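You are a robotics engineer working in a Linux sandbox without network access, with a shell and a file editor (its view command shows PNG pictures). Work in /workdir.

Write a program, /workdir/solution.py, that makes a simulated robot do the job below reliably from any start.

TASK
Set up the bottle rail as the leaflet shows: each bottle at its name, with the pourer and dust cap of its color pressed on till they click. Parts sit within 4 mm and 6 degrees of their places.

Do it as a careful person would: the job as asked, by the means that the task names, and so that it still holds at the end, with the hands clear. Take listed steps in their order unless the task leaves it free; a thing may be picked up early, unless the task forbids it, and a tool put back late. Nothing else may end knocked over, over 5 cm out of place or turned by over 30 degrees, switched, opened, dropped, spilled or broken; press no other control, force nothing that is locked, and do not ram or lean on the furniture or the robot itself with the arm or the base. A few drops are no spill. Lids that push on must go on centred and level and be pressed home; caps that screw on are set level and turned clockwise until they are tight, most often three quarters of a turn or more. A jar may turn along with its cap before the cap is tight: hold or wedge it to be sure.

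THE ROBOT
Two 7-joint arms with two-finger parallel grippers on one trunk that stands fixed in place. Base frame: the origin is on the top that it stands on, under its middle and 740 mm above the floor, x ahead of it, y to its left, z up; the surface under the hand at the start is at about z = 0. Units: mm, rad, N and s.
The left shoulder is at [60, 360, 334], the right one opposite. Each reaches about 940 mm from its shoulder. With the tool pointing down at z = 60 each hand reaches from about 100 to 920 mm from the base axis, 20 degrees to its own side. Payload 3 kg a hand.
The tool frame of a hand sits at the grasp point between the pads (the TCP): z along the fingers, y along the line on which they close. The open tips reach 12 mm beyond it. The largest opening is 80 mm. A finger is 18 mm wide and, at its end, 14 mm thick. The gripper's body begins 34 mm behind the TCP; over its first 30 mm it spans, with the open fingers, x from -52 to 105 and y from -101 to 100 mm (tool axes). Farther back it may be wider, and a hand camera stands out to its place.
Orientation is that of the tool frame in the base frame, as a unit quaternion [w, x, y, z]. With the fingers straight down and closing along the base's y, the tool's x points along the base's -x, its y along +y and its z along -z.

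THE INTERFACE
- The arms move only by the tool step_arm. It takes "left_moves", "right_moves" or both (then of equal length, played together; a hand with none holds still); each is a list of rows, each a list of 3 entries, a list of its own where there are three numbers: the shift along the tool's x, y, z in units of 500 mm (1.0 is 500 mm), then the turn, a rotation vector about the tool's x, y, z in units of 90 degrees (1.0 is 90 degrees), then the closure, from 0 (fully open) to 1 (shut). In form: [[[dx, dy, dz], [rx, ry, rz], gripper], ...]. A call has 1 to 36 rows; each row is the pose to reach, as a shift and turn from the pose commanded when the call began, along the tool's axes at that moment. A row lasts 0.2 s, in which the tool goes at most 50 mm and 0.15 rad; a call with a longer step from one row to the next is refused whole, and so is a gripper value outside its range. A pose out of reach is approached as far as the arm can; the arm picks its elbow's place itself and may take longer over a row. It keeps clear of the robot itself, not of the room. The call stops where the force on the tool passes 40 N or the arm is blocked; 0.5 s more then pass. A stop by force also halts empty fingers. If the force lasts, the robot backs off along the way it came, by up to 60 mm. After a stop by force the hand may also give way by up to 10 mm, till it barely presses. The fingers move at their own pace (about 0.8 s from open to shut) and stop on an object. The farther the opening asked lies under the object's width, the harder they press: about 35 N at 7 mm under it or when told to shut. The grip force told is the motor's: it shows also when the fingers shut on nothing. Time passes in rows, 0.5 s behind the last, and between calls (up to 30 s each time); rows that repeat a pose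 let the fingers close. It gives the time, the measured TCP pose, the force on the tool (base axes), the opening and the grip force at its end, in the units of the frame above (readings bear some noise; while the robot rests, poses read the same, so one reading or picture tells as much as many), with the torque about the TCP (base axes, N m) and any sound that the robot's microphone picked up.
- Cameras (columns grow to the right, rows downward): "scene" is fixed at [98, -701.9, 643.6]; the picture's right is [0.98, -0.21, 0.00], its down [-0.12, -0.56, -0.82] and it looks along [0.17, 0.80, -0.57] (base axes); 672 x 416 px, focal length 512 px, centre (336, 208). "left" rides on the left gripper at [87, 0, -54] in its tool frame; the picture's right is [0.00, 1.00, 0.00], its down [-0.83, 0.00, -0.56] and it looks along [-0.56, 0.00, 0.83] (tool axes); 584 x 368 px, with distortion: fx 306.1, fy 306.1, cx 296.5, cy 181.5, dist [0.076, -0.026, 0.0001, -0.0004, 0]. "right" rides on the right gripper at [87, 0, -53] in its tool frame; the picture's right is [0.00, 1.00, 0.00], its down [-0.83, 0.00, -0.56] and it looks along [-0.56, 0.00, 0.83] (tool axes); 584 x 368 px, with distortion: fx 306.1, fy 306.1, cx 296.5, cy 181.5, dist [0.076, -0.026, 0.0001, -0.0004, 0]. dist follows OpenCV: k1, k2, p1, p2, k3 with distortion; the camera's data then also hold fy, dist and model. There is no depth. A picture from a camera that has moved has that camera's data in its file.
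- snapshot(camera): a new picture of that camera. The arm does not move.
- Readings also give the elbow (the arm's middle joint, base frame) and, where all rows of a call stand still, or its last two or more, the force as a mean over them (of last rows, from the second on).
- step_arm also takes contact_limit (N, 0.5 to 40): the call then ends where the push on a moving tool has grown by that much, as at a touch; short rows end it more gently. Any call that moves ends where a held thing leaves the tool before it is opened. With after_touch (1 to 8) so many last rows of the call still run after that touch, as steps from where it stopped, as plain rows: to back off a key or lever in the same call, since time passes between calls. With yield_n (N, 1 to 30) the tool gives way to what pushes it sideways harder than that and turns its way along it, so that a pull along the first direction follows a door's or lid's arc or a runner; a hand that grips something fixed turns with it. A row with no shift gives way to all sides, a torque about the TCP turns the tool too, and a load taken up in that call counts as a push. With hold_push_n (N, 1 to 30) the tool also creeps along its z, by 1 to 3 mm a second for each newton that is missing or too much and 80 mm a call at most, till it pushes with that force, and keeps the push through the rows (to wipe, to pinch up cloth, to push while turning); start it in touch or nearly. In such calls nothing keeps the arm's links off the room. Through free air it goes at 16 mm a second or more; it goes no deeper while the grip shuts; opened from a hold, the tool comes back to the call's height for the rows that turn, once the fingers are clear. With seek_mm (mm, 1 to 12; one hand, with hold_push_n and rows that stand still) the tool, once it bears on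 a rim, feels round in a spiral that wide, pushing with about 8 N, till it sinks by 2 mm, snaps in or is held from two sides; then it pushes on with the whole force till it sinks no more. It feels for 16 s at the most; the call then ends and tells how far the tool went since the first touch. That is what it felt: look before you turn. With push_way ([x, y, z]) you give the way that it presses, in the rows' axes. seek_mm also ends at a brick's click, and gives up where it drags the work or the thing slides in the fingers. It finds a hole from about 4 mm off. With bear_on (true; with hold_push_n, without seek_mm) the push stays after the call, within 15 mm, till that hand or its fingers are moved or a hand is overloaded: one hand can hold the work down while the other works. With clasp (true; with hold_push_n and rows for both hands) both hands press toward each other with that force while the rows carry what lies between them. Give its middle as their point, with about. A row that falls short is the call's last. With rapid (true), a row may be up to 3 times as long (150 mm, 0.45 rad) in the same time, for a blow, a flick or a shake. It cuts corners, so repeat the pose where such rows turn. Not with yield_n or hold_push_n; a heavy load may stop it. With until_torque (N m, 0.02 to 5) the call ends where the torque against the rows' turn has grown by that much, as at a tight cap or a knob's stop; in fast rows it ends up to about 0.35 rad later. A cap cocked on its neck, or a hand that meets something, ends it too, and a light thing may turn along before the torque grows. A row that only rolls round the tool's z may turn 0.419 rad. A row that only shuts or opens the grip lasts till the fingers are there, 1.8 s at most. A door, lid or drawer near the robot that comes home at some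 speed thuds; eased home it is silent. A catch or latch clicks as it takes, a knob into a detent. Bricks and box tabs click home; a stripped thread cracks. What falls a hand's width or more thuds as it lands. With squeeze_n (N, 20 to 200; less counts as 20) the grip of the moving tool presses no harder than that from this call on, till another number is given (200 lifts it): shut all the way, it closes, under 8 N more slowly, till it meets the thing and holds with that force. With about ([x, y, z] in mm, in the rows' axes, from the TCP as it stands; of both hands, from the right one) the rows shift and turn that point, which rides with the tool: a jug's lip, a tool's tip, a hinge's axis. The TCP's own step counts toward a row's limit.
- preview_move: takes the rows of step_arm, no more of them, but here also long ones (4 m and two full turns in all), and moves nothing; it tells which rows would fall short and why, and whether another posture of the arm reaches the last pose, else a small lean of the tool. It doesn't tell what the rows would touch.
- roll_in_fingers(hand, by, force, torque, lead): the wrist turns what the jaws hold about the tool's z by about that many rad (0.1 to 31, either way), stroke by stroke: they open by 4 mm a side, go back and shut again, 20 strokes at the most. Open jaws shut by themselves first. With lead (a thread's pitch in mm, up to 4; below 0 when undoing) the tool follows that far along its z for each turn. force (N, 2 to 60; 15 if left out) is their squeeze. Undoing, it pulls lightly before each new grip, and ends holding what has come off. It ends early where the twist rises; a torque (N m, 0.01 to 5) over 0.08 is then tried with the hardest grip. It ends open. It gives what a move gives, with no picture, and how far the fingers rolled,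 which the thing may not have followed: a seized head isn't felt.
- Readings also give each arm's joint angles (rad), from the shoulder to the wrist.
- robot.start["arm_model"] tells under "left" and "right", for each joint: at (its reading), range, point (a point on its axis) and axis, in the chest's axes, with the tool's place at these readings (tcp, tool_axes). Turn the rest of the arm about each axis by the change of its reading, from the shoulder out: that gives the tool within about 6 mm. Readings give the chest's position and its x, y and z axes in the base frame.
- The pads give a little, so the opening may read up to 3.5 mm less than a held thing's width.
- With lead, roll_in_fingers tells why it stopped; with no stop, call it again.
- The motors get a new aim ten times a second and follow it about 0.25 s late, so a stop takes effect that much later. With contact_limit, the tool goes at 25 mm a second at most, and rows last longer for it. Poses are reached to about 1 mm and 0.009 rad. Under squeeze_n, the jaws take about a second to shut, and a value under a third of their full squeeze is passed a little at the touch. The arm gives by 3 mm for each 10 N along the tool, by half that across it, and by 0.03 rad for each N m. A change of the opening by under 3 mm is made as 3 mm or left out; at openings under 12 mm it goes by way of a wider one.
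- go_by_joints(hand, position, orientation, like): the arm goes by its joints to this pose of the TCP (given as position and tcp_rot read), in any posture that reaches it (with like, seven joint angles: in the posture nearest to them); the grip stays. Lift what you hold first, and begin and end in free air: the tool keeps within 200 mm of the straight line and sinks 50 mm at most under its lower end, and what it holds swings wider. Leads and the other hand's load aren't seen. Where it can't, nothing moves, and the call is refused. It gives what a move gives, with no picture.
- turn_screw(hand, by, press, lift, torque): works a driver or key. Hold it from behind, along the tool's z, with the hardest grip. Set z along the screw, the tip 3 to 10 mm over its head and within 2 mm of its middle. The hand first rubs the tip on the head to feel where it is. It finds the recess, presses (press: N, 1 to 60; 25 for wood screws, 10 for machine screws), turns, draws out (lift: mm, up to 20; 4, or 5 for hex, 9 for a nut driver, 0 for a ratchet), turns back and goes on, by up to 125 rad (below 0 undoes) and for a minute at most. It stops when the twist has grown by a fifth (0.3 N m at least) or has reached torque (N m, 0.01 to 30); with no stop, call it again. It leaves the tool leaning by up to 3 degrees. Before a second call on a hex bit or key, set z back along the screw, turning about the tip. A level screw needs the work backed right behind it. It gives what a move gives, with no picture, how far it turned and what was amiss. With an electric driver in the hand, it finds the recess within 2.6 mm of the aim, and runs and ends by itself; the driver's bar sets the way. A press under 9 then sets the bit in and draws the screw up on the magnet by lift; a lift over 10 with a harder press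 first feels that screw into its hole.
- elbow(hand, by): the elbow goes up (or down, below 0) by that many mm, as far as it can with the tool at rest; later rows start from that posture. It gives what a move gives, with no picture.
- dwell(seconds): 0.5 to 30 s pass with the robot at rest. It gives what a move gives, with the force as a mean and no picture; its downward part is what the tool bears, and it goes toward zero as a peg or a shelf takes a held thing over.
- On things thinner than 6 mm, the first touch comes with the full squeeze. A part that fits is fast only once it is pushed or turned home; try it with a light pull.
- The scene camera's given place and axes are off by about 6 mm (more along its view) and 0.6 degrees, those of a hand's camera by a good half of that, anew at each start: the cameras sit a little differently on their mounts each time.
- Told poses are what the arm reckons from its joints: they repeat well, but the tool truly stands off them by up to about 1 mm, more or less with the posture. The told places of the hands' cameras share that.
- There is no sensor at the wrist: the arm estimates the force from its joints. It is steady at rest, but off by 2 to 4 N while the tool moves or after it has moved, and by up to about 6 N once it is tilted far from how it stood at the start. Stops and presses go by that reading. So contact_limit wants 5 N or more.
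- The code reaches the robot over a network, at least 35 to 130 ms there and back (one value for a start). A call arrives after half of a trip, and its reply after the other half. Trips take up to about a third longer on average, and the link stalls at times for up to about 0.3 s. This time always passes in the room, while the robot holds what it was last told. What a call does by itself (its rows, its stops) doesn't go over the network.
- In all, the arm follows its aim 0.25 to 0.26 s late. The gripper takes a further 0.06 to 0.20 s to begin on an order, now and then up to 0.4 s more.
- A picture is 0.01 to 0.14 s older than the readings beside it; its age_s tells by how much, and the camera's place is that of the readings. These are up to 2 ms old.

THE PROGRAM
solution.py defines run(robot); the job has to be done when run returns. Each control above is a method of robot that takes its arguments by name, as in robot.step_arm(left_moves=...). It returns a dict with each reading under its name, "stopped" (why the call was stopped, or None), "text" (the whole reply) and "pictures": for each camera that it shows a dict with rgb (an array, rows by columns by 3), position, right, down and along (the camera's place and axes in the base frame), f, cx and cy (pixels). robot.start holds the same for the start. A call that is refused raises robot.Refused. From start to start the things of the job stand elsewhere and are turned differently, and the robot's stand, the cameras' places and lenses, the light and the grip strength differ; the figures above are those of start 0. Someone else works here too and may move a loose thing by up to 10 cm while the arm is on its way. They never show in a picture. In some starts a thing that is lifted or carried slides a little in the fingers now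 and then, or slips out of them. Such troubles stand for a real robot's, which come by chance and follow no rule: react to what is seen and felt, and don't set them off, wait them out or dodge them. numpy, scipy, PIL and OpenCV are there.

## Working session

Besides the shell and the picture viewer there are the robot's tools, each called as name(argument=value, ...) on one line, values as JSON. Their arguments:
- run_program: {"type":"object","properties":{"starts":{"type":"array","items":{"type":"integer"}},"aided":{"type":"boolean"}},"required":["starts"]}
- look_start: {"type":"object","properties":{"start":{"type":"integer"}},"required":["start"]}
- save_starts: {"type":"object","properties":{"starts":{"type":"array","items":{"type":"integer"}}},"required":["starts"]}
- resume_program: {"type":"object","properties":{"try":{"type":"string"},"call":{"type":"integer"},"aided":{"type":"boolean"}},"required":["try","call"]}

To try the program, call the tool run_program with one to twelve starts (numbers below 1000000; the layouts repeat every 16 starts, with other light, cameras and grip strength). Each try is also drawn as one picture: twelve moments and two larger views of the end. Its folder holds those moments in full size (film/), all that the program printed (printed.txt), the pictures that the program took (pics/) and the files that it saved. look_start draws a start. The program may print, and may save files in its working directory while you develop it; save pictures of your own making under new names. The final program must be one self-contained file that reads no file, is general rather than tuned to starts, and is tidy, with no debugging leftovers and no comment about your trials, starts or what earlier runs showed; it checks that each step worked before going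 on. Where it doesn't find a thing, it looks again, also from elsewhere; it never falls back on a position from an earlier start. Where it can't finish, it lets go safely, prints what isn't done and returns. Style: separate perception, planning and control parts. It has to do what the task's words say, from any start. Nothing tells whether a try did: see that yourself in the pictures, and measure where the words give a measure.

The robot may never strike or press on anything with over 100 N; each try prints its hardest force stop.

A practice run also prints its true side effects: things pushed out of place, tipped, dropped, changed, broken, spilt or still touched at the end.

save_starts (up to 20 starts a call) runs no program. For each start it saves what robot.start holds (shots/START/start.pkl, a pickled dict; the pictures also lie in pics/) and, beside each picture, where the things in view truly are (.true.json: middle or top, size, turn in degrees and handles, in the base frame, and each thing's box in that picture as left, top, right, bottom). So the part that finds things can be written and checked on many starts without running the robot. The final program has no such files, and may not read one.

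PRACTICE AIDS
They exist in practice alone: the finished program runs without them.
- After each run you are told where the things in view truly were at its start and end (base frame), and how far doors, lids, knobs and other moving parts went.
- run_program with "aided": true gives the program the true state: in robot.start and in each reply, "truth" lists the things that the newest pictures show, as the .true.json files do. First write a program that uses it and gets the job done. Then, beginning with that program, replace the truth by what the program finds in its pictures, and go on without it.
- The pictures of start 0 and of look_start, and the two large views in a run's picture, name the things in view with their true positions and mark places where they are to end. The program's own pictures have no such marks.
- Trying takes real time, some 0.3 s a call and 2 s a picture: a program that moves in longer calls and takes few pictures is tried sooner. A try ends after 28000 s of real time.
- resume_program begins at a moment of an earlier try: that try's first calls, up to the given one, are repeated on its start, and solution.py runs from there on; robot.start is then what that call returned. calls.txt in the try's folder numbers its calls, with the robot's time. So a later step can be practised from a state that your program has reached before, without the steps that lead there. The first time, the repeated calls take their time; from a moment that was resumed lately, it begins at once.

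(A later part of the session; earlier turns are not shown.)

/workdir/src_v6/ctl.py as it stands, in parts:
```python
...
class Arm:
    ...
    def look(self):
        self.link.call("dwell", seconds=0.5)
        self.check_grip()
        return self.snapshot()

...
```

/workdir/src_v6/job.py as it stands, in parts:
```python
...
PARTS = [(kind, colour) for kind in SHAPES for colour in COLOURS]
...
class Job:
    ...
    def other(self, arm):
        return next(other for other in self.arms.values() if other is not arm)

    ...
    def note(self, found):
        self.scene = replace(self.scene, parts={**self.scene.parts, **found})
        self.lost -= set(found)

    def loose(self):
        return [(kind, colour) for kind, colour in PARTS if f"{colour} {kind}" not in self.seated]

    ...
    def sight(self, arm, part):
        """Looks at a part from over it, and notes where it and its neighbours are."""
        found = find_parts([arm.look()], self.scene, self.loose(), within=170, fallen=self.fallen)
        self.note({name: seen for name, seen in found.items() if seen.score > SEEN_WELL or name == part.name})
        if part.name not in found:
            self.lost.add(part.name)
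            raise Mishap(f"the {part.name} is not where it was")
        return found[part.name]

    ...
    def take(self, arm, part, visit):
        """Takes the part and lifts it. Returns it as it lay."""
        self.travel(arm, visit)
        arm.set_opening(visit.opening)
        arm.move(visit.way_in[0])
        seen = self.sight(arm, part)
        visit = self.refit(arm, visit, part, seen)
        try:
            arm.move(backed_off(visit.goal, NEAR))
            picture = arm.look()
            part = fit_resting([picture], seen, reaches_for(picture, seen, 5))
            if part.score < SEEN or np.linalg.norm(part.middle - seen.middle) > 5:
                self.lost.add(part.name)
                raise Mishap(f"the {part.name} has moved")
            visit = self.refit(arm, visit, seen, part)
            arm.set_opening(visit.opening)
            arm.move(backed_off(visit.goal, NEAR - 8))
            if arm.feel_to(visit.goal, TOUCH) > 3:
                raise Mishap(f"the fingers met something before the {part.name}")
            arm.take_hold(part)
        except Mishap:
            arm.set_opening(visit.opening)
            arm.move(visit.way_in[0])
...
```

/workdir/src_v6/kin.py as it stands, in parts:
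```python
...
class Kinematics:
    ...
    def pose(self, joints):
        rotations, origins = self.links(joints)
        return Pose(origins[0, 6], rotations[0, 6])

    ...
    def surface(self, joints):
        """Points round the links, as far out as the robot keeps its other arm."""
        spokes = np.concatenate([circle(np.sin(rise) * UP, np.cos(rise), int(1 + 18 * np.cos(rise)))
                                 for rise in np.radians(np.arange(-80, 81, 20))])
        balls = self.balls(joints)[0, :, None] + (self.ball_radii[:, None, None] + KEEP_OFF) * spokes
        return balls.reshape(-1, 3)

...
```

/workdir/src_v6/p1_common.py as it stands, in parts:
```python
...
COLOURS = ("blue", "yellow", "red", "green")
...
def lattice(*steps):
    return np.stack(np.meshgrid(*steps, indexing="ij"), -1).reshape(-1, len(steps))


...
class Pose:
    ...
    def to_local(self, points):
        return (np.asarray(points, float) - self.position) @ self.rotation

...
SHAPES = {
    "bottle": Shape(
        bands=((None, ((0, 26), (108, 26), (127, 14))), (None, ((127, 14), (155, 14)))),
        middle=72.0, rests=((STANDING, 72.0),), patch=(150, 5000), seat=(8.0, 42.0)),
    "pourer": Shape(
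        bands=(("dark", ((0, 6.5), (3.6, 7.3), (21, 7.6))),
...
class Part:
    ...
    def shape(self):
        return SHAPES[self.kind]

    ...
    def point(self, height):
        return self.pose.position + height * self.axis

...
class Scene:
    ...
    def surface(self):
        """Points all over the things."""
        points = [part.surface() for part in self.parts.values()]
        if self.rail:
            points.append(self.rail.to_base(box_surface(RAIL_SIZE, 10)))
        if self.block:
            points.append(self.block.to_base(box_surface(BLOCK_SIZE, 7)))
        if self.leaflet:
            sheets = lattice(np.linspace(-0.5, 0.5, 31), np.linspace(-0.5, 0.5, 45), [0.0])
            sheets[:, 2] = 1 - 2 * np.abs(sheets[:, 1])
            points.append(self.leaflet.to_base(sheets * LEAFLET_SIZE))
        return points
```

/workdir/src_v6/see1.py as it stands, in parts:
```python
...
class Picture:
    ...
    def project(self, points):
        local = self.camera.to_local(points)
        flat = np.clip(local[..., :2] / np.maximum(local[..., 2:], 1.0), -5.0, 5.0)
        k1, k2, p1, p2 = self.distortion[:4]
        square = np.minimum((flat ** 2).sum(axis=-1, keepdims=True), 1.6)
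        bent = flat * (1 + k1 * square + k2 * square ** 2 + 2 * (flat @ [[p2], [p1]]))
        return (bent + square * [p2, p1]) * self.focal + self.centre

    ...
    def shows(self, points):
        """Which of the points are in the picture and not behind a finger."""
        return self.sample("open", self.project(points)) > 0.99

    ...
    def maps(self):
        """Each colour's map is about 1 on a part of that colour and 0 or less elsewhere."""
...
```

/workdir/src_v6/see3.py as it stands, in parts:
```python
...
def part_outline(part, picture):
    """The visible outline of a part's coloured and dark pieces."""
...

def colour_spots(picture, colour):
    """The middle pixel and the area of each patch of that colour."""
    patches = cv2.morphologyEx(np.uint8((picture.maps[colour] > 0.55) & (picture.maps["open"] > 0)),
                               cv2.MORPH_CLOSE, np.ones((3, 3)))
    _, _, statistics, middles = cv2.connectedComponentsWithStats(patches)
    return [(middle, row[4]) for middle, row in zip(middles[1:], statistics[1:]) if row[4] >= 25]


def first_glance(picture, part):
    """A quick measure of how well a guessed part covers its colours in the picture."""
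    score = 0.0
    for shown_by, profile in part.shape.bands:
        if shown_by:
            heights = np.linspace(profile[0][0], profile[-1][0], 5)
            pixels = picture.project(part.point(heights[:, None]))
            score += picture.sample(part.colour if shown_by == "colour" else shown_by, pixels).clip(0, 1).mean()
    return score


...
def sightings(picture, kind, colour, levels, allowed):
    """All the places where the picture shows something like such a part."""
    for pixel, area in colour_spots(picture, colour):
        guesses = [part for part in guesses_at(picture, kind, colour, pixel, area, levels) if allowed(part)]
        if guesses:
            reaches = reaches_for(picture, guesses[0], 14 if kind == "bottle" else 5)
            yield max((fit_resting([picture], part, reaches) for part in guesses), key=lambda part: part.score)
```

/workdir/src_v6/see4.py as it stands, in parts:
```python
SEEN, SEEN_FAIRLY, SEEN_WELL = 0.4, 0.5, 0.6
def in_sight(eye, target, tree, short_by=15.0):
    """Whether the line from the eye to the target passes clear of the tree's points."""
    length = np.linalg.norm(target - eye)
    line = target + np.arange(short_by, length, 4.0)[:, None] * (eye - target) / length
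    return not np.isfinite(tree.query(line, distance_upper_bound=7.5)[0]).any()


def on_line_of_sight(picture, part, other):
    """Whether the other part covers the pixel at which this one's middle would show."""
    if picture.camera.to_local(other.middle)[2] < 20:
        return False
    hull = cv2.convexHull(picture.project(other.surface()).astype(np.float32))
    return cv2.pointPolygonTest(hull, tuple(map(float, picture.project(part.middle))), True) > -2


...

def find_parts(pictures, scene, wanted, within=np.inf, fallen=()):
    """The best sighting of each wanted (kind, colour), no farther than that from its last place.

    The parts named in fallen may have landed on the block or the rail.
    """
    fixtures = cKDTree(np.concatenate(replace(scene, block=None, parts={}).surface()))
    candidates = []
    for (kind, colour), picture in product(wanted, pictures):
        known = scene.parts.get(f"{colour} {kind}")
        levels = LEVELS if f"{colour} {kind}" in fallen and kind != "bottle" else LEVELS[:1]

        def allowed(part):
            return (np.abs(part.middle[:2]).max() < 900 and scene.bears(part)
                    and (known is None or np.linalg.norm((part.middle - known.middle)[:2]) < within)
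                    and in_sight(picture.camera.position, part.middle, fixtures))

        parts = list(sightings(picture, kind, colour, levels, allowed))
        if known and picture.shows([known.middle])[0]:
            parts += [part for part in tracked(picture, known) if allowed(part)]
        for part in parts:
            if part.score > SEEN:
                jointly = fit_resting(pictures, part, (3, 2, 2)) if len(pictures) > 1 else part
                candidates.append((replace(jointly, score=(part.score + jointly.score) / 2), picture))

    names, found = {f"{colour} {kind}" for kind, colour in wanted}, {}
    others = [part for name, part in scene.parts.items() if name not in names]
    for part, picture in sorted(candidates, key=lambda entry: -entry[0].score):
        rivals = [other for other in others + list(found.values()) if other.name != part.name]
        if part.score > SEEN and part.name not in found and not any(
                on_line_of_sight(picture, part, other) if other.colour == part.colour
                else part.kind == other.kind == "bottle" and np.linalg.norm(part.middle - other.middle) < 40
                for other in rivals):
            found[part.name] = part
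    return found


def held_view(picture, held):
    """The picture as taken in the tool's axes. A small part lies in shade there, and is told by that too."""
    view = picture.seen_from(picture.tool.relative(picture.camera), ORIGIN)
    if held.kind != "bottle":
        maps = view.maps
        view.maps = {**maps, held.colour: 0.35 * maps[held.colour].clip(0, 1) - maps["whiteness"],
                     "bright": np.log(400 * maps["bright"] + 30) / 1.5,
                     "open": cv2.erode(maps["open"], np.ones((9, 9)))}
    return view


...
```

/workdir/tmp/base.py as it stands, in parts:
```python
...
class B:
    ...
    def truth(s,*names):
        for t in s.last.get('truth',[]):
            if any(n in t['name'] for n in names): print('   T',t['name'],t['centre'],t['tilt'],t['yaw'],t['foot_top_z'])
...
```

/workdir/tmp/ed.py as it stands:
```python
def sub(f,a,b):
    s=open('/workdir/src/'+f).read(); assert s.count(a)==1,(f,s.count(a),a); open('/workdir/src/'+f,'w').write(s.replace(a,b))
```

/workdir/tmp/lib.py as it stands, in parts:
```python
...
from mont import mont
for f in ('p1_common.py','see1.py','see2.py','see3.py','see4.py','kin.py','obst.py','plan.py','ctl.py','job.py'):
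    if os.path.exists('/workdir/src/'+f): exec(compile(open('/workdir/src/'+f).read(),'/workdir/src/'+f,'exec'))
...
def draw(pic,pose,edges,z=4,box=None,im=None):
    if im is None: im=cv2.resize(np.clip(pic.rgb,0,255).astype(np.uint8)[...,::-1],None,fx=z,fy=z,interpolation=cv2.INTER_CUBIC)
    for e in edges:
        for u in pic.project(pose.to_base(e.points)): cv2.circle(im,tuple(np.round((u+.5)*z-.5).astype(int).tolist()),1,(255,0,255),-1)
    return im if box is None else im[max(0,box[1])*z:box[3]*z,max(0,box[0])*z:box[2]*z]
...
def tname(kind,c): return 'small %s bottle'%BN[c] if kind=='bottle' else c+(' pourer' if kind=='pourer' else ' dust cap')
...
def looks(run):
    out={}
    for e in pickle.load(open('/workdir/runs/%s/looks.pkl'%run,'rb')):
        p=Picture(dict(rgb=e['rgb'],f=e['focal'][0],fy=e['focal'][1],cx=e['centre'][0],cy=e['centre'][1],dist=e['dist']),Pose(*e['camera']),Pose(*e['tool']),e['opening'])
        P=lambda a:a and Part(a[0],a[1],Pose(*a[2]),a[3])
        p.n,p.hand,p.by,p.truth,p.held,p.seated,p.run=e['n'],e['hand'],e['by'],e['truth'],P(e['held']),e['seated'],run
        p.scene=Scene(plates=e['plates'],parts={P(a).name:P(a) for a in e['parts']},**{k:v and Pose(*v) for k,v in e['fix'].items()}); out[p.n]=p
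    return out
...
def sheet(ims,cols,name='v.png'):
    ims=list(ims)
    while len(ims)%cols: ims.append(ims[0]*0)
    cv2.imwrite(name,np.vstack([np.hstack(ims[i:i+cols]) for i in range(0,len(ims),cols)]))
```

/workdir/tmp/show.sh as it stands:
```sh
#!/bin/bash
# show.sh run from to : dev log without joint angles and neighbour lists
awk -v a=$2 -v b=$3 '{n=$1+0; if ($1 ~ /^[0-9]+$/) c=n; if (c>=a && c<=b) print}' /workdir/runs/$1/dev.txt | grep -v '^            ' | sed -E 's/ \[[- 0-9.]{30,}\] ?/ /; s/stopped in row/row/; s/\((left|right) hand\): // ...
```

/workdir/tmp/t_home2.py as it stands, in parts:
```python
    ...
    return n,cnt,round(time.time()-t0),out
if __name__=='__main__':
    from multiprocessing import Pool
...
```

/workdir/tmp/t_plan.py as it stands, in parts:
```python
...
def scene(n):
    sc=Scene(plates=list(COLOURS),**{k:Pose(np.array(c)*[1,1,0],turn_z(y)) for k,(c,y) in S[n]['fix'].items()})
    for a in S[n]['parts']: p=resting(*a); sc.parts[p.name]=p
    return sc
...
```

```bash
cd /workdir; for r in $(grep -l 'bottle slipped' runs/*/dev.txt); do n=$(grep 'bottle slipped' $r | awk '{print $1}'); for k in $n; do echo "## $r $k"; tmp/show.sh $(basename $(dirname $r)) $((k-3)) $k 190; done; done; echo; tmp/show.sh 036_start1016 340 350; tmp/show.sh 036_start1022 399 407
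```

```text
## runs/022_start55/dev.txt 130
127  230   st l 1  [570.5, 291.7, 172.3] F [0.7, 1.6, 0.7] w 48.0 0.1 
128  232   st l 7 8.0 [563.5, 286.8, 143.4] F [-0.5, 1.9, 0.2] w 48.0 0.1 
128  232 take_hold 0.73 err(depth,lat,z) [-0.2 -0.2 -0.5] tilt 0/0
129  233   st l 1  [563.6, 286.7, 143.5] F [0.2, 1.3, 0.3] w 26.4 34.0 
130  235   st l 8  [563.4, 287.2, 235.9] F [0.2, 1.0, -0.3] w 0.0 25.5  STOP row 4 the held thing left the tool; the commanded pose is now the measured one
130  235 MISHAP the yellow bottle slipped out of the fingers
## runs/031_start1003/dev.txt 68
 65  114   st r 1  [463.3, 421.2, 165.1] F [-2.8, 1.3, 3.1] w 48.3 0.0 
 66  116   st r 7 8.0 [467.7, 442.3, 144.1] F [-2.1, -0.5, 1.2] w 48.3 0.0 
 66  116 take_hold 0.60 err(depth,lat,z) [ 2.  -0.1  0.2] tilt 0/0
 67  118   st r 1  [467.9, 442.2, 144.2] F [-2.0, 0.5, 2.1] w 26.8 37.7 
 68  119   st r 8  [467.0, 442.3, 254.9] F [-1.9, 1.6, 2.4] w 0.0 29.2  STOP row 5 the held thing left the tool; the commanded pose is now the measured one
 68  119 MISHAP the yellow bottle slipped out of the fingers
## runs/031_start1007/dev.txt 99
 96  193   st l 1  [437.4, 503.2, 171.1] F [0.2, -0.3, 2.1] w 48.0 0.0 
 97  195   st l 6 8.0 [430.4, 502.4, 142.4] F [1.6, 0.0, 1.7] w 48.0 0.1 
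 97  195 take_hold 0.70 err(depth,lat,z) [-0.3  0.3 -0.8] tilt 0/0
 98  196   st l 1  [430.6, 502.4, 142.9] F [0.9, 0.3, 3.1] w 26.5 39.2 
 99  198   st l 8  [430.2, 501.2, 222.7] F [-0.3, 0.0, -0.6] w 0.0 28.4  STOP row 4 the held thing left the tool; the commanded pose is now the measured one
 99  198 MISHAP the green bottle slipped out of the fingers
## runs/031_start1007/dev.txt 143
140  275   st l 1  [365.0, 561.5, 164.7] F [-0.2, 0.4, 1.7] w 48.6 0.0 
141  277   st l 7 8.0 [347.0, 551.5, 143.2] F [0.8, 0.4, 2.1] w 48.6 0.1 
141  277 take_hold 0.82 err(depth,lat,z) [ 1.4 -0.  -0.4] tilt 0/0
142  278   st l 1  [347.1, 551.4, 143.6] F [0.4, 0.4, 3.8] w 26.6 39.1 
143  279   st l 8  [346.6, 551.2, 224.2] F [-1.1, 0.0, -0.3] w 0.0 30.4  STOP row 4 the held thing left the tool; the commanded pose is now the measured one
143  279 MISHAP the blue bottle slipped out of the fingers
## runs/036_start1012/dev.txt 66
 63  125   st r 1  [458.9, 386.5, 168.9] F [1.2, -0.6, 0.6] w 48.6 0.0 
 64  127   st r 6 8.0 [463.2, 401.0, 142.6] F [-0.8, 0.1, 1.5] w 48.6 0.1 
 64  127 take_hold 0.72 err(depth,lat,z) [ 1.3  0.8 -0.7] tilt 0/0
 65  128   st r 1  [463.3, 401.3, 144.6] F [-0.5, -0.8, 3.4] w 26.6 30.7 
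 66  129   st r 8  [463.8, 401.4, 231.4] F [0.2, -0.7, 0.2] w 0.0 23.2  STOP row 4 the held thing left the tool; the commanded pose is now the measured one
 66  129 MISHAP the green bottle slipped out of the fingers

341  607   st l 1  [381.5, 291.5, 44.6] F [-0.3, 0.6, 1.0] w 35.1 0.1 
342  609   st l 7 8.0 [389.3, 290.0, 15.4] F [0.3, 0.3, 1.8] w 35.1 0.1 
342  609 take_hold 0.85 err(depth,lat,z) [ 0.6 -0.2 -0.1] tilt 94/93 yaw 173/-105
343  610   st l 1  [389.3, 289.9, 15.6] F [-0.3, 0.2, 1.3] w 11.8 2.0 
344  612   st l 5  [364.5, 294.1, 107.9] F [0.2, -0.4, 0.7] w 11.8 2.0  STOP row 5 the held thing left the tool; the commanded pose is now the measured one
344  612 MISHAP the left arm stopped short
345  617   gj l [435. -24. 248.] dq 2.10 dt 4.6 off 0.07 
346  620   gj l [286. 129. 298.] dq 1.42 dt 2.7 off 0.12 
348  621 measure_held blue cap 0.89 shift [-0.9 -0.1  2.1] turn 0.2 err(depth,lat,z) [ 1.1 -0.2  0.6] tilt 0/0
349  623   st l 2  [287.9, 128.9, 275.7] F [-0.8, 0.5, 0.0] w 11.8 1.7 
399  696   st l 1  [210.0, 72.1, 16.5] F [-1.6, 0.3, 0.4] w 14.8 0.1 
400  698   st l 1  [210.1, 72.1, 16.6] F [-1.6, 0.2, 0.4] w 11.8 1.4 
401  698   st l 1  [210.0, 72.1, 16.6] F [-1.6, 0.2, 0.6] w 12.0 3.2 
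402  701   st l 10  [245.1, 30.8, 202.3] F [-1.6, -0.2, -1.3] w 11.8 2.4  STOP row 9 the held thing left the tool; the commanded pose is now the measured one
402  701 MISHAP the left arm stopped short
402  701 plan_move_aside [ 313. -285.    8.]
403  714   gj l [ 381. -177.  231.] dq 2.67 dt 13.0 off 0.01 
404  715   gj l [ 313. -285.  312.] dq 0.69 dt 1.7 off 0.02 
405  718   st l 10  [313.0, -285.7, 47.2] F [-1.2, -2.3, -1.2] w 11.8 1.8 
406  720   st l 6 8.0 [313.0, -285.7, 17.1] F [-1.0, -1.4, 0.5] w 11.8 2.4 
407  721   st l 1  [313.0, -285.7, 17.0] F [-1.1, -1.3, 0.5] w 43.7 0.1 
```

```bash
cd /workdir/tmp; cat > t_spots.py <<'E'
from lib import *
import glob,collections
def spots(pic,colour,th):
    patches = cv2.morphologyEx(np.uint8((pic.maps[colour] > th) & (pic.maps["open"] > 0)), cv2.MORPH_CLOSE, np.ones((3, 3)))
    _, _, st, mid = cv2.connectedComponentsWithStats(patches)
    return [(m, r[4]) for m, r in zip(mid[1:], st[1:]) if r[4] >= 25]
TH=(0.55,0.4,0.3,0.2)
def job(run):
    out=[]
    for n,p in looks(run).items():
        if p.held or not p.scene.rail and 0: continue
        if not any(b in p.by for b in ('view','sight')): continue
        S={}
        for kind in ('pourer','cap'):
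            for c in COLOURS:
                t=p.truth.get(tname(kind,c))
                if not t or t['centre'][2]>60: continue
                ce=np.array(t['centre'],float)
                if not p.shows(ce+lattice([-18,18],[-18,18],[0.])).all(): continue
                d=p.camera.to_local(ce)[2]
                if d>620: continue
                if p.scene.rail:
                    others=[q.surface() for q in p.scene.parts.values() if q.name!=c+' '+kind]+replace(p.scene,block=None,parts={}).surface()
                    if not all(in_sight(p.camera.position,ce+o,cKDTree(np.concatenate(others))) for o in ([0,0,0],[12,0,0],[-12,0,0],[0,12,0],[0,-12,0])): continue
                sc=p.focal[0]/d; uv=p.project(ce); lo,hi=SHAPES[kind].patch; r=[]
                for th in TH:
                    if (c,th) not in S: S[c,th]=spots(p,c,th)
                    r.append(any(np.linalg.norm(m-uv)<(14 if kind=='pourer' else 7)*sc and lo<a/sc**2<hi for m,a in S[c,th]))
                out.append((run,n,kind,c,round(d),r,[len(S[c,th]) for th in TH]))
    return out
if __name__=='__main__':
    from multiprocessing import Pool
    runs=[r.split('/')[-2] for r in sorted(glob.glob('/workdir/runs/0[23][1246]_*/looks.pkl'))]
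    R=sum(Pool(2).map(job,runs),[]); pickle.dump(R,open('spots.pkl','wb'))
    for kind in ('pourer','cap'):
        for c in COLOURS:
            A=np.array([r[5] for r in R if r[2:4]==(kind,c)]); N=np.array([r[6] for r in R if r[2:4]==(kind,c)])
            print(kind,c,len(A),'miss',(~A).sum(0),'miss with 0.55 or th',(~(A|A[:,:1])).sum(0),'spots',N.mean(0).round(1))
E
export OMP_NUM_THREADS=1 OPENBLAS_NUM_THREADS=1; time python3 t_spots.py; cat hack_fall.py | head -70
```

```text
pourer blue 181 miss [1 1 1 1] miss with 0.55 or th [1 1 1 1] spots [2.2 2.6 2.8 3. ]
pourer yellow 274 miss [10  5  0  4] miss with 0.55 or th [10  5  0  0] spots [3.1 4.7 6.1 7.5]
pourer red 143 miss [0 0 0 0] miss with 0.55 or th [0 0 0 0] spots [3.1 3.4 3.9 4.6]
pourer green 231 miss [1 1 1 1] miss with 0.55 or th [1 1 1 1] spots [2.9 3.3 3.7 3.9]
cap blue 208 miss [3 4 4 3] miss with 0.55 or th [3 3 3 3] spots [2.  2.2 2.2 2.4]
cap yellow 237 miss [14  7  6  6] miss with 0.55 or th [14  6  5  4] spots [2.7 3.6 4.4 5.3]
cap red 258 miss [1 1 1 3] miss with 0.55 or th [1 1 1 1] spots [3.  3.2 3.6 4.2]
cap green 211 miss [4 5 3 3] miss with 0.55 or th [4 4 3 3] spots [2.3 2.5 2.6 2.7]

# ---- test hack: leave a pourer lying on the block, a cap on the rail, and force rolled grasps
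_seat=Job.seat; _did=set()
_loose=loose_grasps
def _hack_handle(self,arm,part,visit,aside):
    spot=None
    if part.kind=='pourer' and not part.standing and 'roll' not in _did:
        _did.add('roll'); pl=self.planner(arm); beside=pl.later(pl.joints,self.scene.without(part))
        G=[(c,g) for c,g in rolled_grasps(part) if abs(g.roll)>0.3 and fits_hand(part,g)]
        v=pl.cheapest([replace(t,cost=t.cost+c) for c,g in G for t in [beside.taking(part,g)]])
        _w('HACK rolled',v and v.grasp,v and v.opening)
        if v: return _handle(self,arm,part,v,True)
    if part.kind=='pourer' and not part.standing and 'block' not in _did: spot='block'
    if part.kind=='cap' and not part.standing and 'rail' not in _did and not aside: spot='rail'
    if not spot: return _handle(self,arm,part,visit,aside)
    try: lay=self.take(arm,part,visit)
    except Mishap: self.recover(arm,part); return
    best=None
    fx=self.scene.block if spot=='block' else self.scene.rail
    places=[(x,y,28) for x in (-88,-50,0,50,88) for y in (0,)] if spot=='block' else [(x,y,50) for x in (-74,0,74) for y in (-29,29)]
    for P in places:
        for t in np.radians(np.arange(0,360,30)):
            R=turn_z(t)@lay.pose.rotation; m=fx.to_base(P)+lay.middle[2]*UP
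            moved=lay.at(Pose(m-lay.shape.middle*R[:,2],R))
            if not all(self.scene.bears(lay.at(moved.pose.shifted(s*moved.axis*[1,1,0]))) for s in ((-28,8) if spot=='block' else (-12,12))): continue
            if min(cKDTree(q.surface()).query(moved.surface())[0].min() for q in self.scene.parts.values())<3: continue
            v=self.planner(arm).plan_put_down(moved)
            if v and (not best or v.cost<best.cost): best=v
    _w('HACK leave on',spot,best and best.goal.position.round())
    if not best: self.seat(arm); return
    _did.add(spot); self.put_down(arm,best)
    self.scene=self.scene.without(lay); self.recover(arm,lay)
_handle=Job.handle; Job.handle=_hack_handle
real	0m19.377s
user	0m25.619s
sys	0m7.373s
```

```bash
cd /workdir/tmp; cat > t_spots2.py <<'E'
from lib import *
import lib,glob,time
old=colour_spots
def new(picture, colour):
    shade, spots = picture.maps[colour] * picture.maps["open"], []
    for least in (0.55, 0.3):
        patches = cv2.morphologyEx(np.uint8(shade > least), cv2.MORPH_CLOSE, np.ones((3, 3)))
        _, labels, statistics, middles = cv2.connectedComponentsWithStats(patches)
        for label in np.unique(labels[shade > 0.55]):
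            middle, area = middles[label], statistics[label, 4]
            if area >= 25 and not any(np.linalg.norm(middle - other) < 2 and area < 1.5 * size for other, size in spots):
                spots.append((middle, area))
    return spots
def job(run):
    out=[]
    for n,p in looks(run).items():
        if p.held or not p.scene.rail or not any(b in p.by for b in ('view','sight')) or n%2: continue
        want=[(k,c) for k in ('pourer','cap') for c in COLOURS if c+' '+k not in p.seated]
        sc=replace(p.scene,parts={a:b for a,b in p.scene.parts.items() if (b.kind,b.colour) not in want})
        res=[]
        for f in (old,new):
            lib.colour_spots=f; t=time.process_time(); F=find_parts([p],sc,want); t=time.process_time()-t; r={}
            for a,q in F.items():
                T=p.truth.get(tname(q.kind,q.colour)); r[a]=(round(q.score,2),T is not None and np.linalg.norm(q.point(q.shape.length/2)-T['centre'])<14)
            res.append((r,t))
        out.append((run,n,res))
    return out
if __name__=='__main__':
    from multiprocessing import Pool
    runs=[r.split('/')[-2] for r in sorted(glob.glob('/workdir/runs/0[23][1246]_*/looks.pkl'))]
    R=sum(Pool(2).map(job,runs,1),[]); pickle.dump(R,open('spots2.pkl','wb'))
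    for i in (0,1):
        A=[v for r in R for v in r[2][i][0].values()]
        print(len(R),'good',sum(ok for s,ok in A),'bad>0.4',sum(not ok for s,ok in A),'bad>0.5',sum(not ok and s>.5 for s,ok in A),'bad>0.6',sum(not ok and s>.6 for s,ok in A),'cpu',np.mean([r[2][i][1] for r in R]))
    for run,n,((a,_),(b,_)) in R:
        for k in set(a)|set(b):
            if a.get(k,(0,None))[1]!=b.get(k,(0,None))[1]: print(run,n,k,a.get(k),b.get(k))
E
export OMP_NUM_THREADS=1 OPENBLAS_NUM_THREADS=1; time python3 t_spots2.py
```

```text
340 good 464 bad>0.4 61 bad>0.5 34 bad>0.6 18 cpu 0.19262160130882355
340 good 471 bad>0.4 114 bad>0.5 59 bad>0.6 28 cpu 0.25609616421470577
022_start52 58 yellow cap None (0.42, False)
022_start53 86 yellow cap None (0.44, np.False_)
022_start53 144 yellow cap None (0.49, np.False_)
022_start54 154 yellow cap None (0.47, np.False_)
022_start55 86 yellow cap None (0.5, np.False_)
022_start55 134 red cap None (0.44, np.False_)
022_start58 58 yellow pourer None (0.54, np.False_)
022_start58 148 yellow cap None (0.6, np.False_)
022_start59 88 yellow cap None (0.4, np.False_)
022_start59 156 yellow cap None (0.5, np.False_)
022_start59 156 red cap None (0.45, np.False_)
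024_start60 30 blue cap None (0.51, np.False_)
024_start60 30 green pourer None (0.4, np.False_)
024_start60 64 yellow cap None (0.47, np.False_)
024_start62 130 yellow cap None (0.5, np.False_)
024_start62 130 yellow pourer None (0.48, np.False_)
024_start63 32 yellow pourer None (0.48, np.False_)
024_start64 26 yellow cap None (0.47, np.True_)
024_start67 140 yellow cap None (0.61, False)
024_start67 140 blue pourer None (0.62, np.False_)
026_start74 58 yellow pourer None (0.49, np.False_)
026_start76 50 yellow cap None (0.48, np.False_)
026_start76 50 yellow pourer None (0.41, np.False_)
026_start76 78 yellow cap None (0.46, np.False_)
031_start1000 232 yellow cap None (0.51, False)
031_start1000 384 yellow cap None (0.41, False)
031_start1000 538 yellow cap None (0.5, np.False_)
031_start1002 64 yellow cap None (0.5, np.False_)
031_start1002 64 yellow pourer None (0.53, np.False_)
031_start1002 124 yellow cap None (0.6, np.False_)
031_start1002 292 blue cap None (0.64, np.False_)
031_start1003 32 yellow cap None (0.48, False)
031_start1003 74 yellow pourer None (0.47, np.False_)
031_start1003 74 red cap None (0.46, np.False_)
031_start1003 106 blue pourer None (0.42, np.False_)
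031_start1003 258 yellow pourer None (0.42, np.False_)
031_start1004 92 yellow cap (0.48, np.False_) (0.52, np.True_)
031_start1005 150 yellow cap None (0.4, np.False_)
031_start1007 32 yellow pourer None (0.59, np.False_)
031_start1007 108 yellow cap None (0.61, np.False_)
031_start1007 314 yellow cap None (0.52, np.False_)
031_start1009 26 yellow pourer None (0.44, np.False_)
031_start1009 300 yellow cap None (0.61, np.False_)
036_start1012 26 yellow cap None (0.41, np.False_)
036_start1012 76 yellow cap None (0.63, np.False_)
036_start1013 86 yellow cap None (0.53, np.False_)
036_start1013 146 yellow cap None (0.57, np.False_)
036_start1014 274 yellow cap None (0.6, np.False_)
036_start1015 314 yellow cap (0.55, np.False_) (0.43, np.True_)
036_start1015 314 yellow pourer None (0.83, np.True_)
036_start1015 320 yellow pourer None (0.88, np.True_)
036_start1016 58 yellow cap None (0.67, np.True_)
036_start1018 58 yellow cap None (0.52, np.False_)
036_start1018 118 yellow cap None (0.73, np.False_)
036_start1018 268 yellow cap None (0.45, np.False_)
036_start1019 120 red pourer None (0.47, np.False_)
036_start1019 150 yellow cap None (0.61, np.False_)
036_start1020 274 yellow cap None (0.49, np.False_)
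036_start1021 152 blue pourer None (0.45, np.False_)
036_start1021 152 blue cap (0.44, np.False_) None
036_start1022 34 yellow pourer None (0.4, np.False_)
036_start1022 150 yellow cap None (0.9, np.True_)
036_start1023 32 yellow pourer None (0.6, np.False_)
036_start1023 282 yellow cap None (0.65, np.False_)
real	1m21.151s
user	2m34.076s
sys	0m4.153s
```

```bash
cd /workdir/tmp; cat > t_spots3.py <<'E'
from t_spots2 import *
def job(run):
    out=[]
    for n,p in looks(run).items():
        if p.held or not p.scene.rail or not any(b in p.by for b in ('view','sight')): continue
        want=[(k,c) for k in ('pourer','cap') for c in COLOURS if c+' '+k not in p.seated]
        sc=replace(p.scene,parts={a:b for a,b in p.scene.parts.items() if (b.kind,b.colour) not in want})
        lib.colour_spots=new; F=find_parts([p],sc,want); lib.colour_spots=old; G=find_parts([p],sc,want)
        for a,q in F.items():
            T=p.truth.get(tname(q.kind,q.colour)); ok=bool(T is not None and np.linalg.norm(q.point(q.shape.length/2)-T['centre'])<14)
            u=p.project(q.middle).round().astype(int); r=int(45*p.focal[0]/p.camera.to_local(q.middle)[2])
            im=draw(p,q.pose,part_outline(q,p),3); im=cv2.copyMakeBorder(im,600,600,600,600,0)
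            r=min(r,190); im=cv2.resize(im[600+3*(u[1]-r):600+3*(u[1]+r),600+3*(u[0]-r):600+3*(u[0]+r)],(150,150),interpolation=cv2.INTER_AREA)
            cv2.putText(im,'%s %.2f%s'%(q.colour[0]+q.kind[0],q.score,' o' if a in G and np.linalg.norm(G[a].middle-q.middle)<8 else ''),(2,14),0,.5,(0,0,0),2)
            out.append(dict(run=run,n=n,name=a,kind=q.kind,colour=q.colour,pose=(q.pose.position,q.pose.rotation),score=q.score,ok=ok,im=im if not ok or q.score<.55 else None))
    return out
if __name__=='__main__':
    from multiprocessing import Pool
    runs=[r.split('/')[-2] for r in sorted(glob.glob('/workdir/runs/0[23][1246]_*/looks.pkl'))]
    R=sum(Pool(2).map(job,runs,1),[]); pickle.dump(R,open('spots3.pkl','wb'))
    B=sorted([r for r in R if not r['ok']],key=lambda r:-r['score']); print(len(R),len(B))
    sheet([r['im'] for r in B[:80]],10)
E
export OMP_NUM_THREADS=1 OPENBLAS_NUM_THREADS=1; time python3 t_spots3.py
```

```text
1139 224
real	2m19.725s
user	4m24.449s
sys	0m5.660s
```

View /workdir/tmp/v.png

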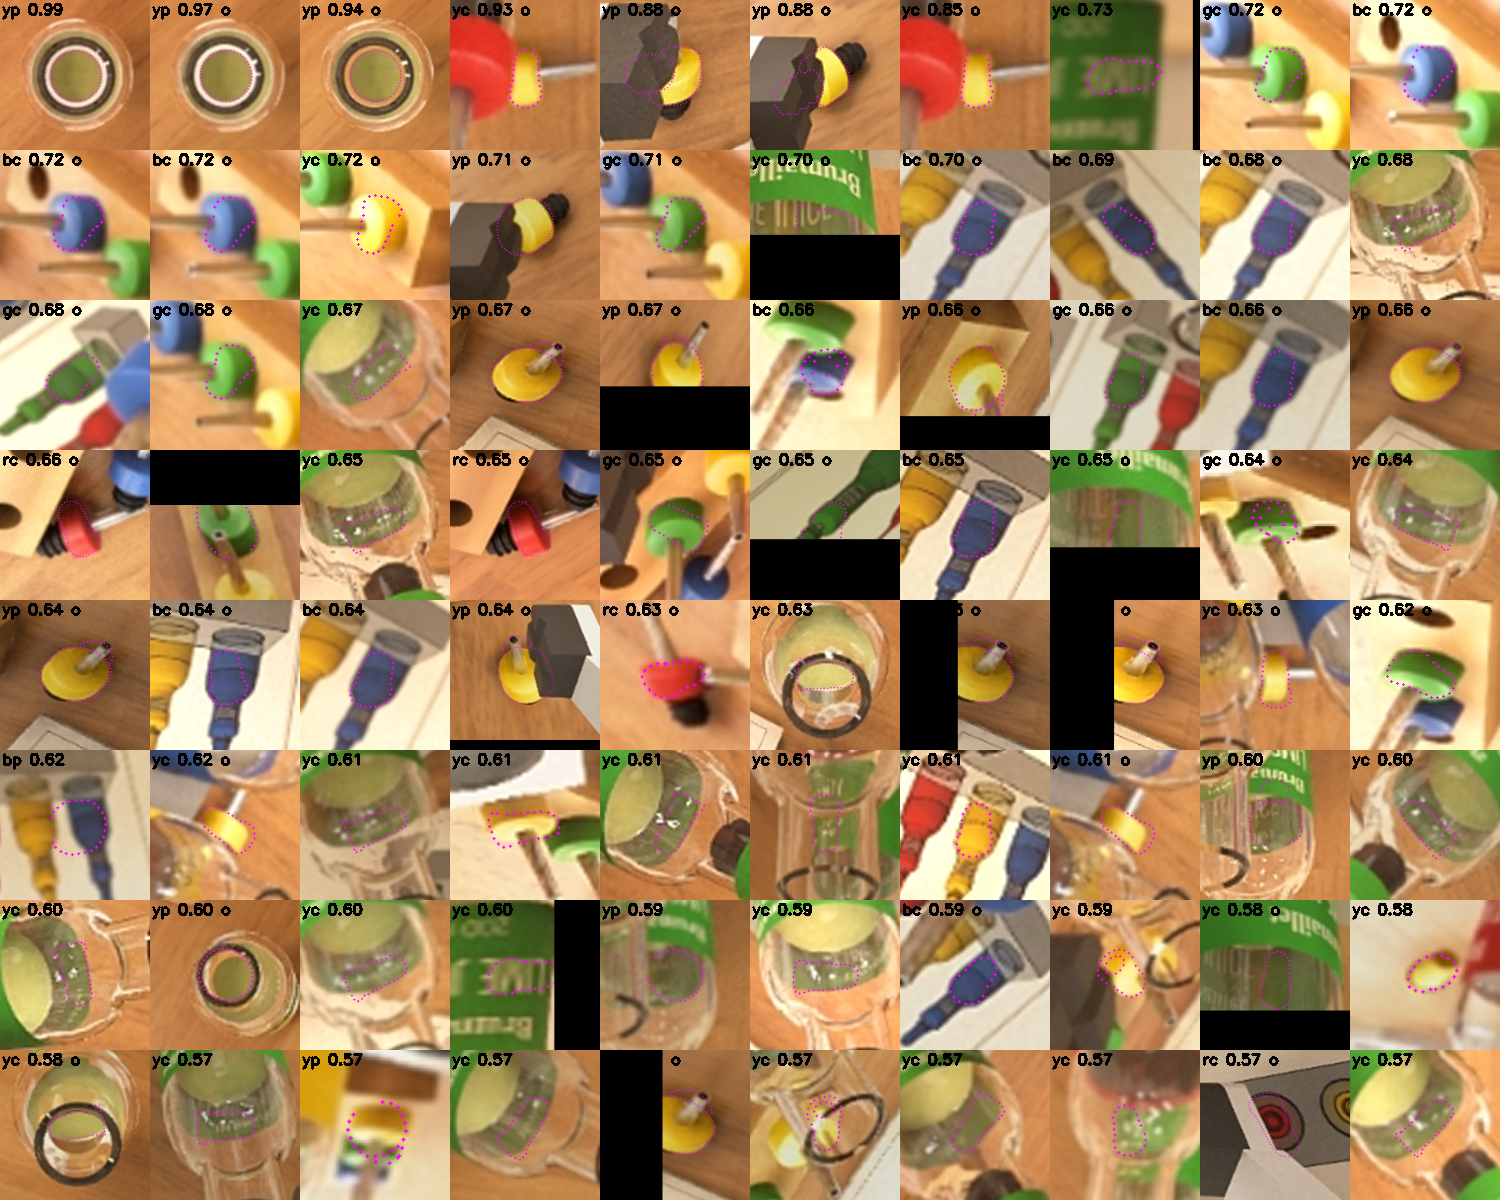

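```bash
cd /workdir/tmp; cat > e1.py <<'E'
from ed import sub
sub('see3.py','''    """The middle pixel and the area of each patch of that colour."""
    patches = cv2.morphologyEx(np.uint8((picture.maps[colour] > 0.55) & (picture.maps["open"] > 0)),
                               cv2.MORPH_CLOSE, np.ones((3, 3)))
    _, _, statistics, middles = cv2.connectedComponentsWithStats(patches)
    return [(middle, row[4]) for middle, row in zip(middles[1:], statistics[1:]) if row[4] >= 25]
''','''    """The middle pixel and the area of each patch of that colour; of one split by a gleam, also as a whole."""
    shade, spots = picture.maps[colour] * picture.maps["open"], []
    for least in (0.55, 0.3):
        patches = cv2.morphologyEx(np.uint8(shade > least), cv2.MORPH_CLOSE, np.ones((3, 3)))
        _, labels, statistics, middles = cv2.connectedComponentsWithStats(patches)
        for label in np.unique(labels[shade > 0.55]):
            middle, area = middles[label], statistics[label, cv2.CC_STAT_AREA]
            if area >= 25 and all(np.linalg.norm(middle - other) > 2 or area > 1.5 * size for other, size in spots):
                spots.append((middle, area))
    return spots
''')
sub('p1_common.py','np.linspace(-0.5, 0.5, 31), np.linspace(-0.5, 0.5, 45)','np.linspace(-0.5, 0.5, 43), np.linspace(-0.5, 0.5, 57)')
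sub('see4.py','''    The parts named in fallen may have landed on the block or the rail.
    """
    fixtures = cKDTree(np.concatenate(replace(scene, block=None, parts={}).surface()))
''','''    The parts named in fallen may have landed on the block or the rail. What shows through a bottle
    is not taken for a part that has come there.
    """
    fixtures = cKDTree(np.concatenate(replace(scene, block=None, parts={}).surface()))
    bottles = [part for part in scene.parts.values() if part.kind == "bottle"]
''')
sub('see4.py','''        parts = list(sightings(picture, kind, colour, levels, allowed))
''','''        parts = [part for part in sightings(picture, kind, colour, levels, allowed)
                 if kind == "bottle" or not any(on_line_of_sight(picture, part, bottle) for bottle in bottles)]
''')
sub('job.py','''        found = find_parts([arm.look()], self.scene, self.loose(), within=170, fallen=self.fallen)
        self.note({name: seen for name, seen in found.items() if seen.score > SEEN_WELL or name == part.name})
''','''        picture = arm.look()
        found = find_parts([picture], self.scene, self.loose(), within=170, fallen=self.fallen)
        in_view = {name for name, other in self.scene.parts.items() if picture.shows([other.middle])[0]}
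        self.note({name: seen for name, seen in found.items()
                   if name == part.name or (seen.score > SEEN_WELL and name in in_view | self.lost)})
''')
E
python3 e1.py
cat > t_survey.py <<'E'
from lib import *
import lib,glob,time
exec(open('/workdir/src_v6/see3.py').read().split('def colour_spots')[1].split('def first_glance')[0].join(['def old','']))
new=colour_spots
def job(run):
    L=looks(run); P=[p for n,p in L.items() if 'survey' in p.by or '<listcomp>' in p.by and n<45]
    sc=replace(next(p for p in L.values() if p.scene.rail).scene,parts={})
    T={}; [T.update(p.truth) for p in P]
    out=run[4:]+' %d'%len(P)
    def show(F,t):
        s=''
        for k,c in PARTS:
            q=F.get(c+' '+k); tr=T.get(tname(k,c))
            if q is None: s+=' MISS(%s %s)'%(c,k); continue
            e=np.linalg.norm(q.point(q.shape.length/2)-tr['centre']) if tr else 999
            if e>7: s+=' BAD(%s %s %.0f %.2f)'%(c,k,e,q.score)
        return ' | min %.2f %.0fs'%(min(q.score for q in F.values()),time.process_time()-t)+s
    lib.colour_spots=old; t=time.process_time(); out+=show(find_parts(P,sc,PARTS),t)
    lib.colour_spots=new; t=time.process_time(); out+=show(find_parts(P,sc,PARTS),t)
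    return out
if __name__=='__main__':
    from multiprocessing import Pool
    runs=[r.split('/')[-2] for r in sorted(glob.glob('/workdir/runs/0[23][1246]_*/looks.pkl'))]
    for s in Pool(2).imap(job,runs): print(s,flush=True)
E
export OMP_NUM_THREADS=1 OPENBLAS_NUM_THREADS=1; time python3 t_survey.py
```

```text
start52 6 | min 0.70 10s | min 0.70 8s
start53 6 | min 0.61 13s | min 0.61 17s
start54 6 | min 0.63 7s | min 0.63 10s
start55 6 | min 0.75 10s | min 0.75 10s
start58 6 | min 0.65 10s | min 0.65 9s
start59 6 | min 0.68 8s | min 0.68 9s
start60 6 | min 0.63 7s | min 0.63 10s
start62 6 | min 0.74 7s | min 0.74 10s
start63 6 | min 0.59 11s | min 0.59 13s
start64 6 | min 0.67 7s | min 0.67 10s
start65 6 | min 0.73 6s | min 0.73 7s
start67 6 | min 0.64 10s | min 0.64 11s
start74 6 | min 0.67 7s | min 0.67 11s
start76 6 | min 0.64 10s | min 0.64 8s
start1000 6 | min 0.68 6s | min 0.68 8s
start1001 6 | min 0.69 7s | min 0.69 11s
start1002 6 | min 0.71 6s | min 0.71 8s
start1003 6 | min 0.71 11s | min 0.71 10s
start1004 6 | min 0.65 7s | min 0.65 11s
start1005 6 | min 0.78 7s | min 0.78 8s
start1006 6 | min 0.78 6s | min 0.78 8s
start1007 6 | min 0.62 9s | min 0.62 13s
start1008 6 | min 0.68 7s | min 0.68 9s
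start1009 6 | min 0.72 6s | min 0.72 7s
start1012 6 | min 0.70 6s | min 0.71 10s
start1013 6 | min 0.58 7s | min 0.58 11s
start1014 6 | min 0.68 7s | min 0.68 9s
start1015 6 | min 0.72 7s | min 0.72 8s
start1016 6 | min 0.68 6s | min 0.68 11s
start1017 6 | min 0.68 7s | min 0.68 12s
start1018 6 | min 0.63 7s | min 0.63 8s
start1019 6 | min 0.69 7s | min 0.69 8s
start1020 6 | min 0.63 7s | min 0.63 8s
start1021 6 | min 0.70 6s | min 0.70 8s
start1022 6 | min 0.78 6s | min 0.78 8s
start1023 6 | min 0.65 6s | min 0.65 8s
real	5m24.483s
user	10m24.845s
sys	0m4.500s
```

```bash
cd /workdir/tmp; cat > t_margin.py <<'E'
from lib import *
import lib,glob,time,inspect
src=open('/workdir/src/see4.py').read().split('def find_parts')[1].split('def held_view')[0]
exec('def fp'+src.replace('    return found','    return found,candidates'))
def job(run):
    L=looks(run); P=[p for n,p in L.items() if 'survey' in p.by or '<listcomp>' in p.by and n<45]
    sc=replace(next(p for p in L.values() if p.scene.rail).scene,parts={})
    F,C=fp(P,sc,PARTS); out=[]
    for a,q in F.items():
        B=[(c.score,c,p) for c,p in C if c.name==a and np.linalg.norm(c.middle-q.middle)>25 and not any(o.colour==c.colour and o.name!=a and o.score>c.score and on_line_of_sight(p,c,o) for o in F.values())]
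        if B:
            s,c,p=max(B,key=lambda e:e[0]); out.append((q.score-s,run[4:],a,round(q.score,2),round(s,2),[o.name for o in F.values() if on_line_of_sight(p,c,o)]))
    return out
if __name__=='__main__':
    from multiprocessing import Pool
    runs=[r.split('/')[-2] for r in sorted(glob.glob('/workdir/runs/0[23][1246]_*/looks.pkl'))]
    R=sorted(sum(Pool(2).map(job,runs,1),[]))
    for r in R[:20]: print('%.2f'%r[0],*r[1:])
E
export OMP_NUM_THREADS=1 OPENBLAS_NUM_THREADS=1; time python3 t_margin.py
```

```text
0.08 start1021 yellow bottle 0.77 0.69 ['green bottle']
0.14 start52 yellow bottle 0.79 0.65 ['green bottle']
0.15 start52 green pourer 0.77 0.62 ['green pourer']
0.22 start1004 yellow pourer 0.76 0.53 ['yellow pourer']
0.23 start76 yellow pourer 0.79 0.56 ['green bottle']
0.23 start1020 yellow pourer 0.75 0.52 ['yellow pourer']
0.24 start65 yellow pourer 0.74 0.5 ['green bottle']
0.24 start63 yellow pourer 0.7 0.45 ['green bottle']
0.24 start62 yellow pourer 0.74 0.5 ['yellow pourer']
0.26 start54 yellow cap 0.68 0.42 ['green bottle']
0.26 start52 yellow pourer 0.7 0.44 ['green bottle']
0.27 start1022 yellow pourer 0.78 0.51 ['yellow pourer']
0.27 start63 yellow cap 0.74 0.47 ['green bottle']
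0.27 start1003 yellow pourer 0.72 0.45 ['green bottle']
0.27 start59 yellow pourer 0.69 0.43 ['green bottle']
0.27 start1003 green pourer 0.81 0.54 ['green pourer']
0.28 start60 yellow pourer 0.79 0.51 ['green bottle']
0.28 start1016 yellow pourer 0.81 0.53 ['yellow pourer']
0.29 start54 yellow pourer 0.76 0.47 ['green bottle']
0.29 start1012 yellow pourer 0.74 0.45 ['green bottle']
real	3m7.408s
user	6m3.948s
sys	0m5.128s
```

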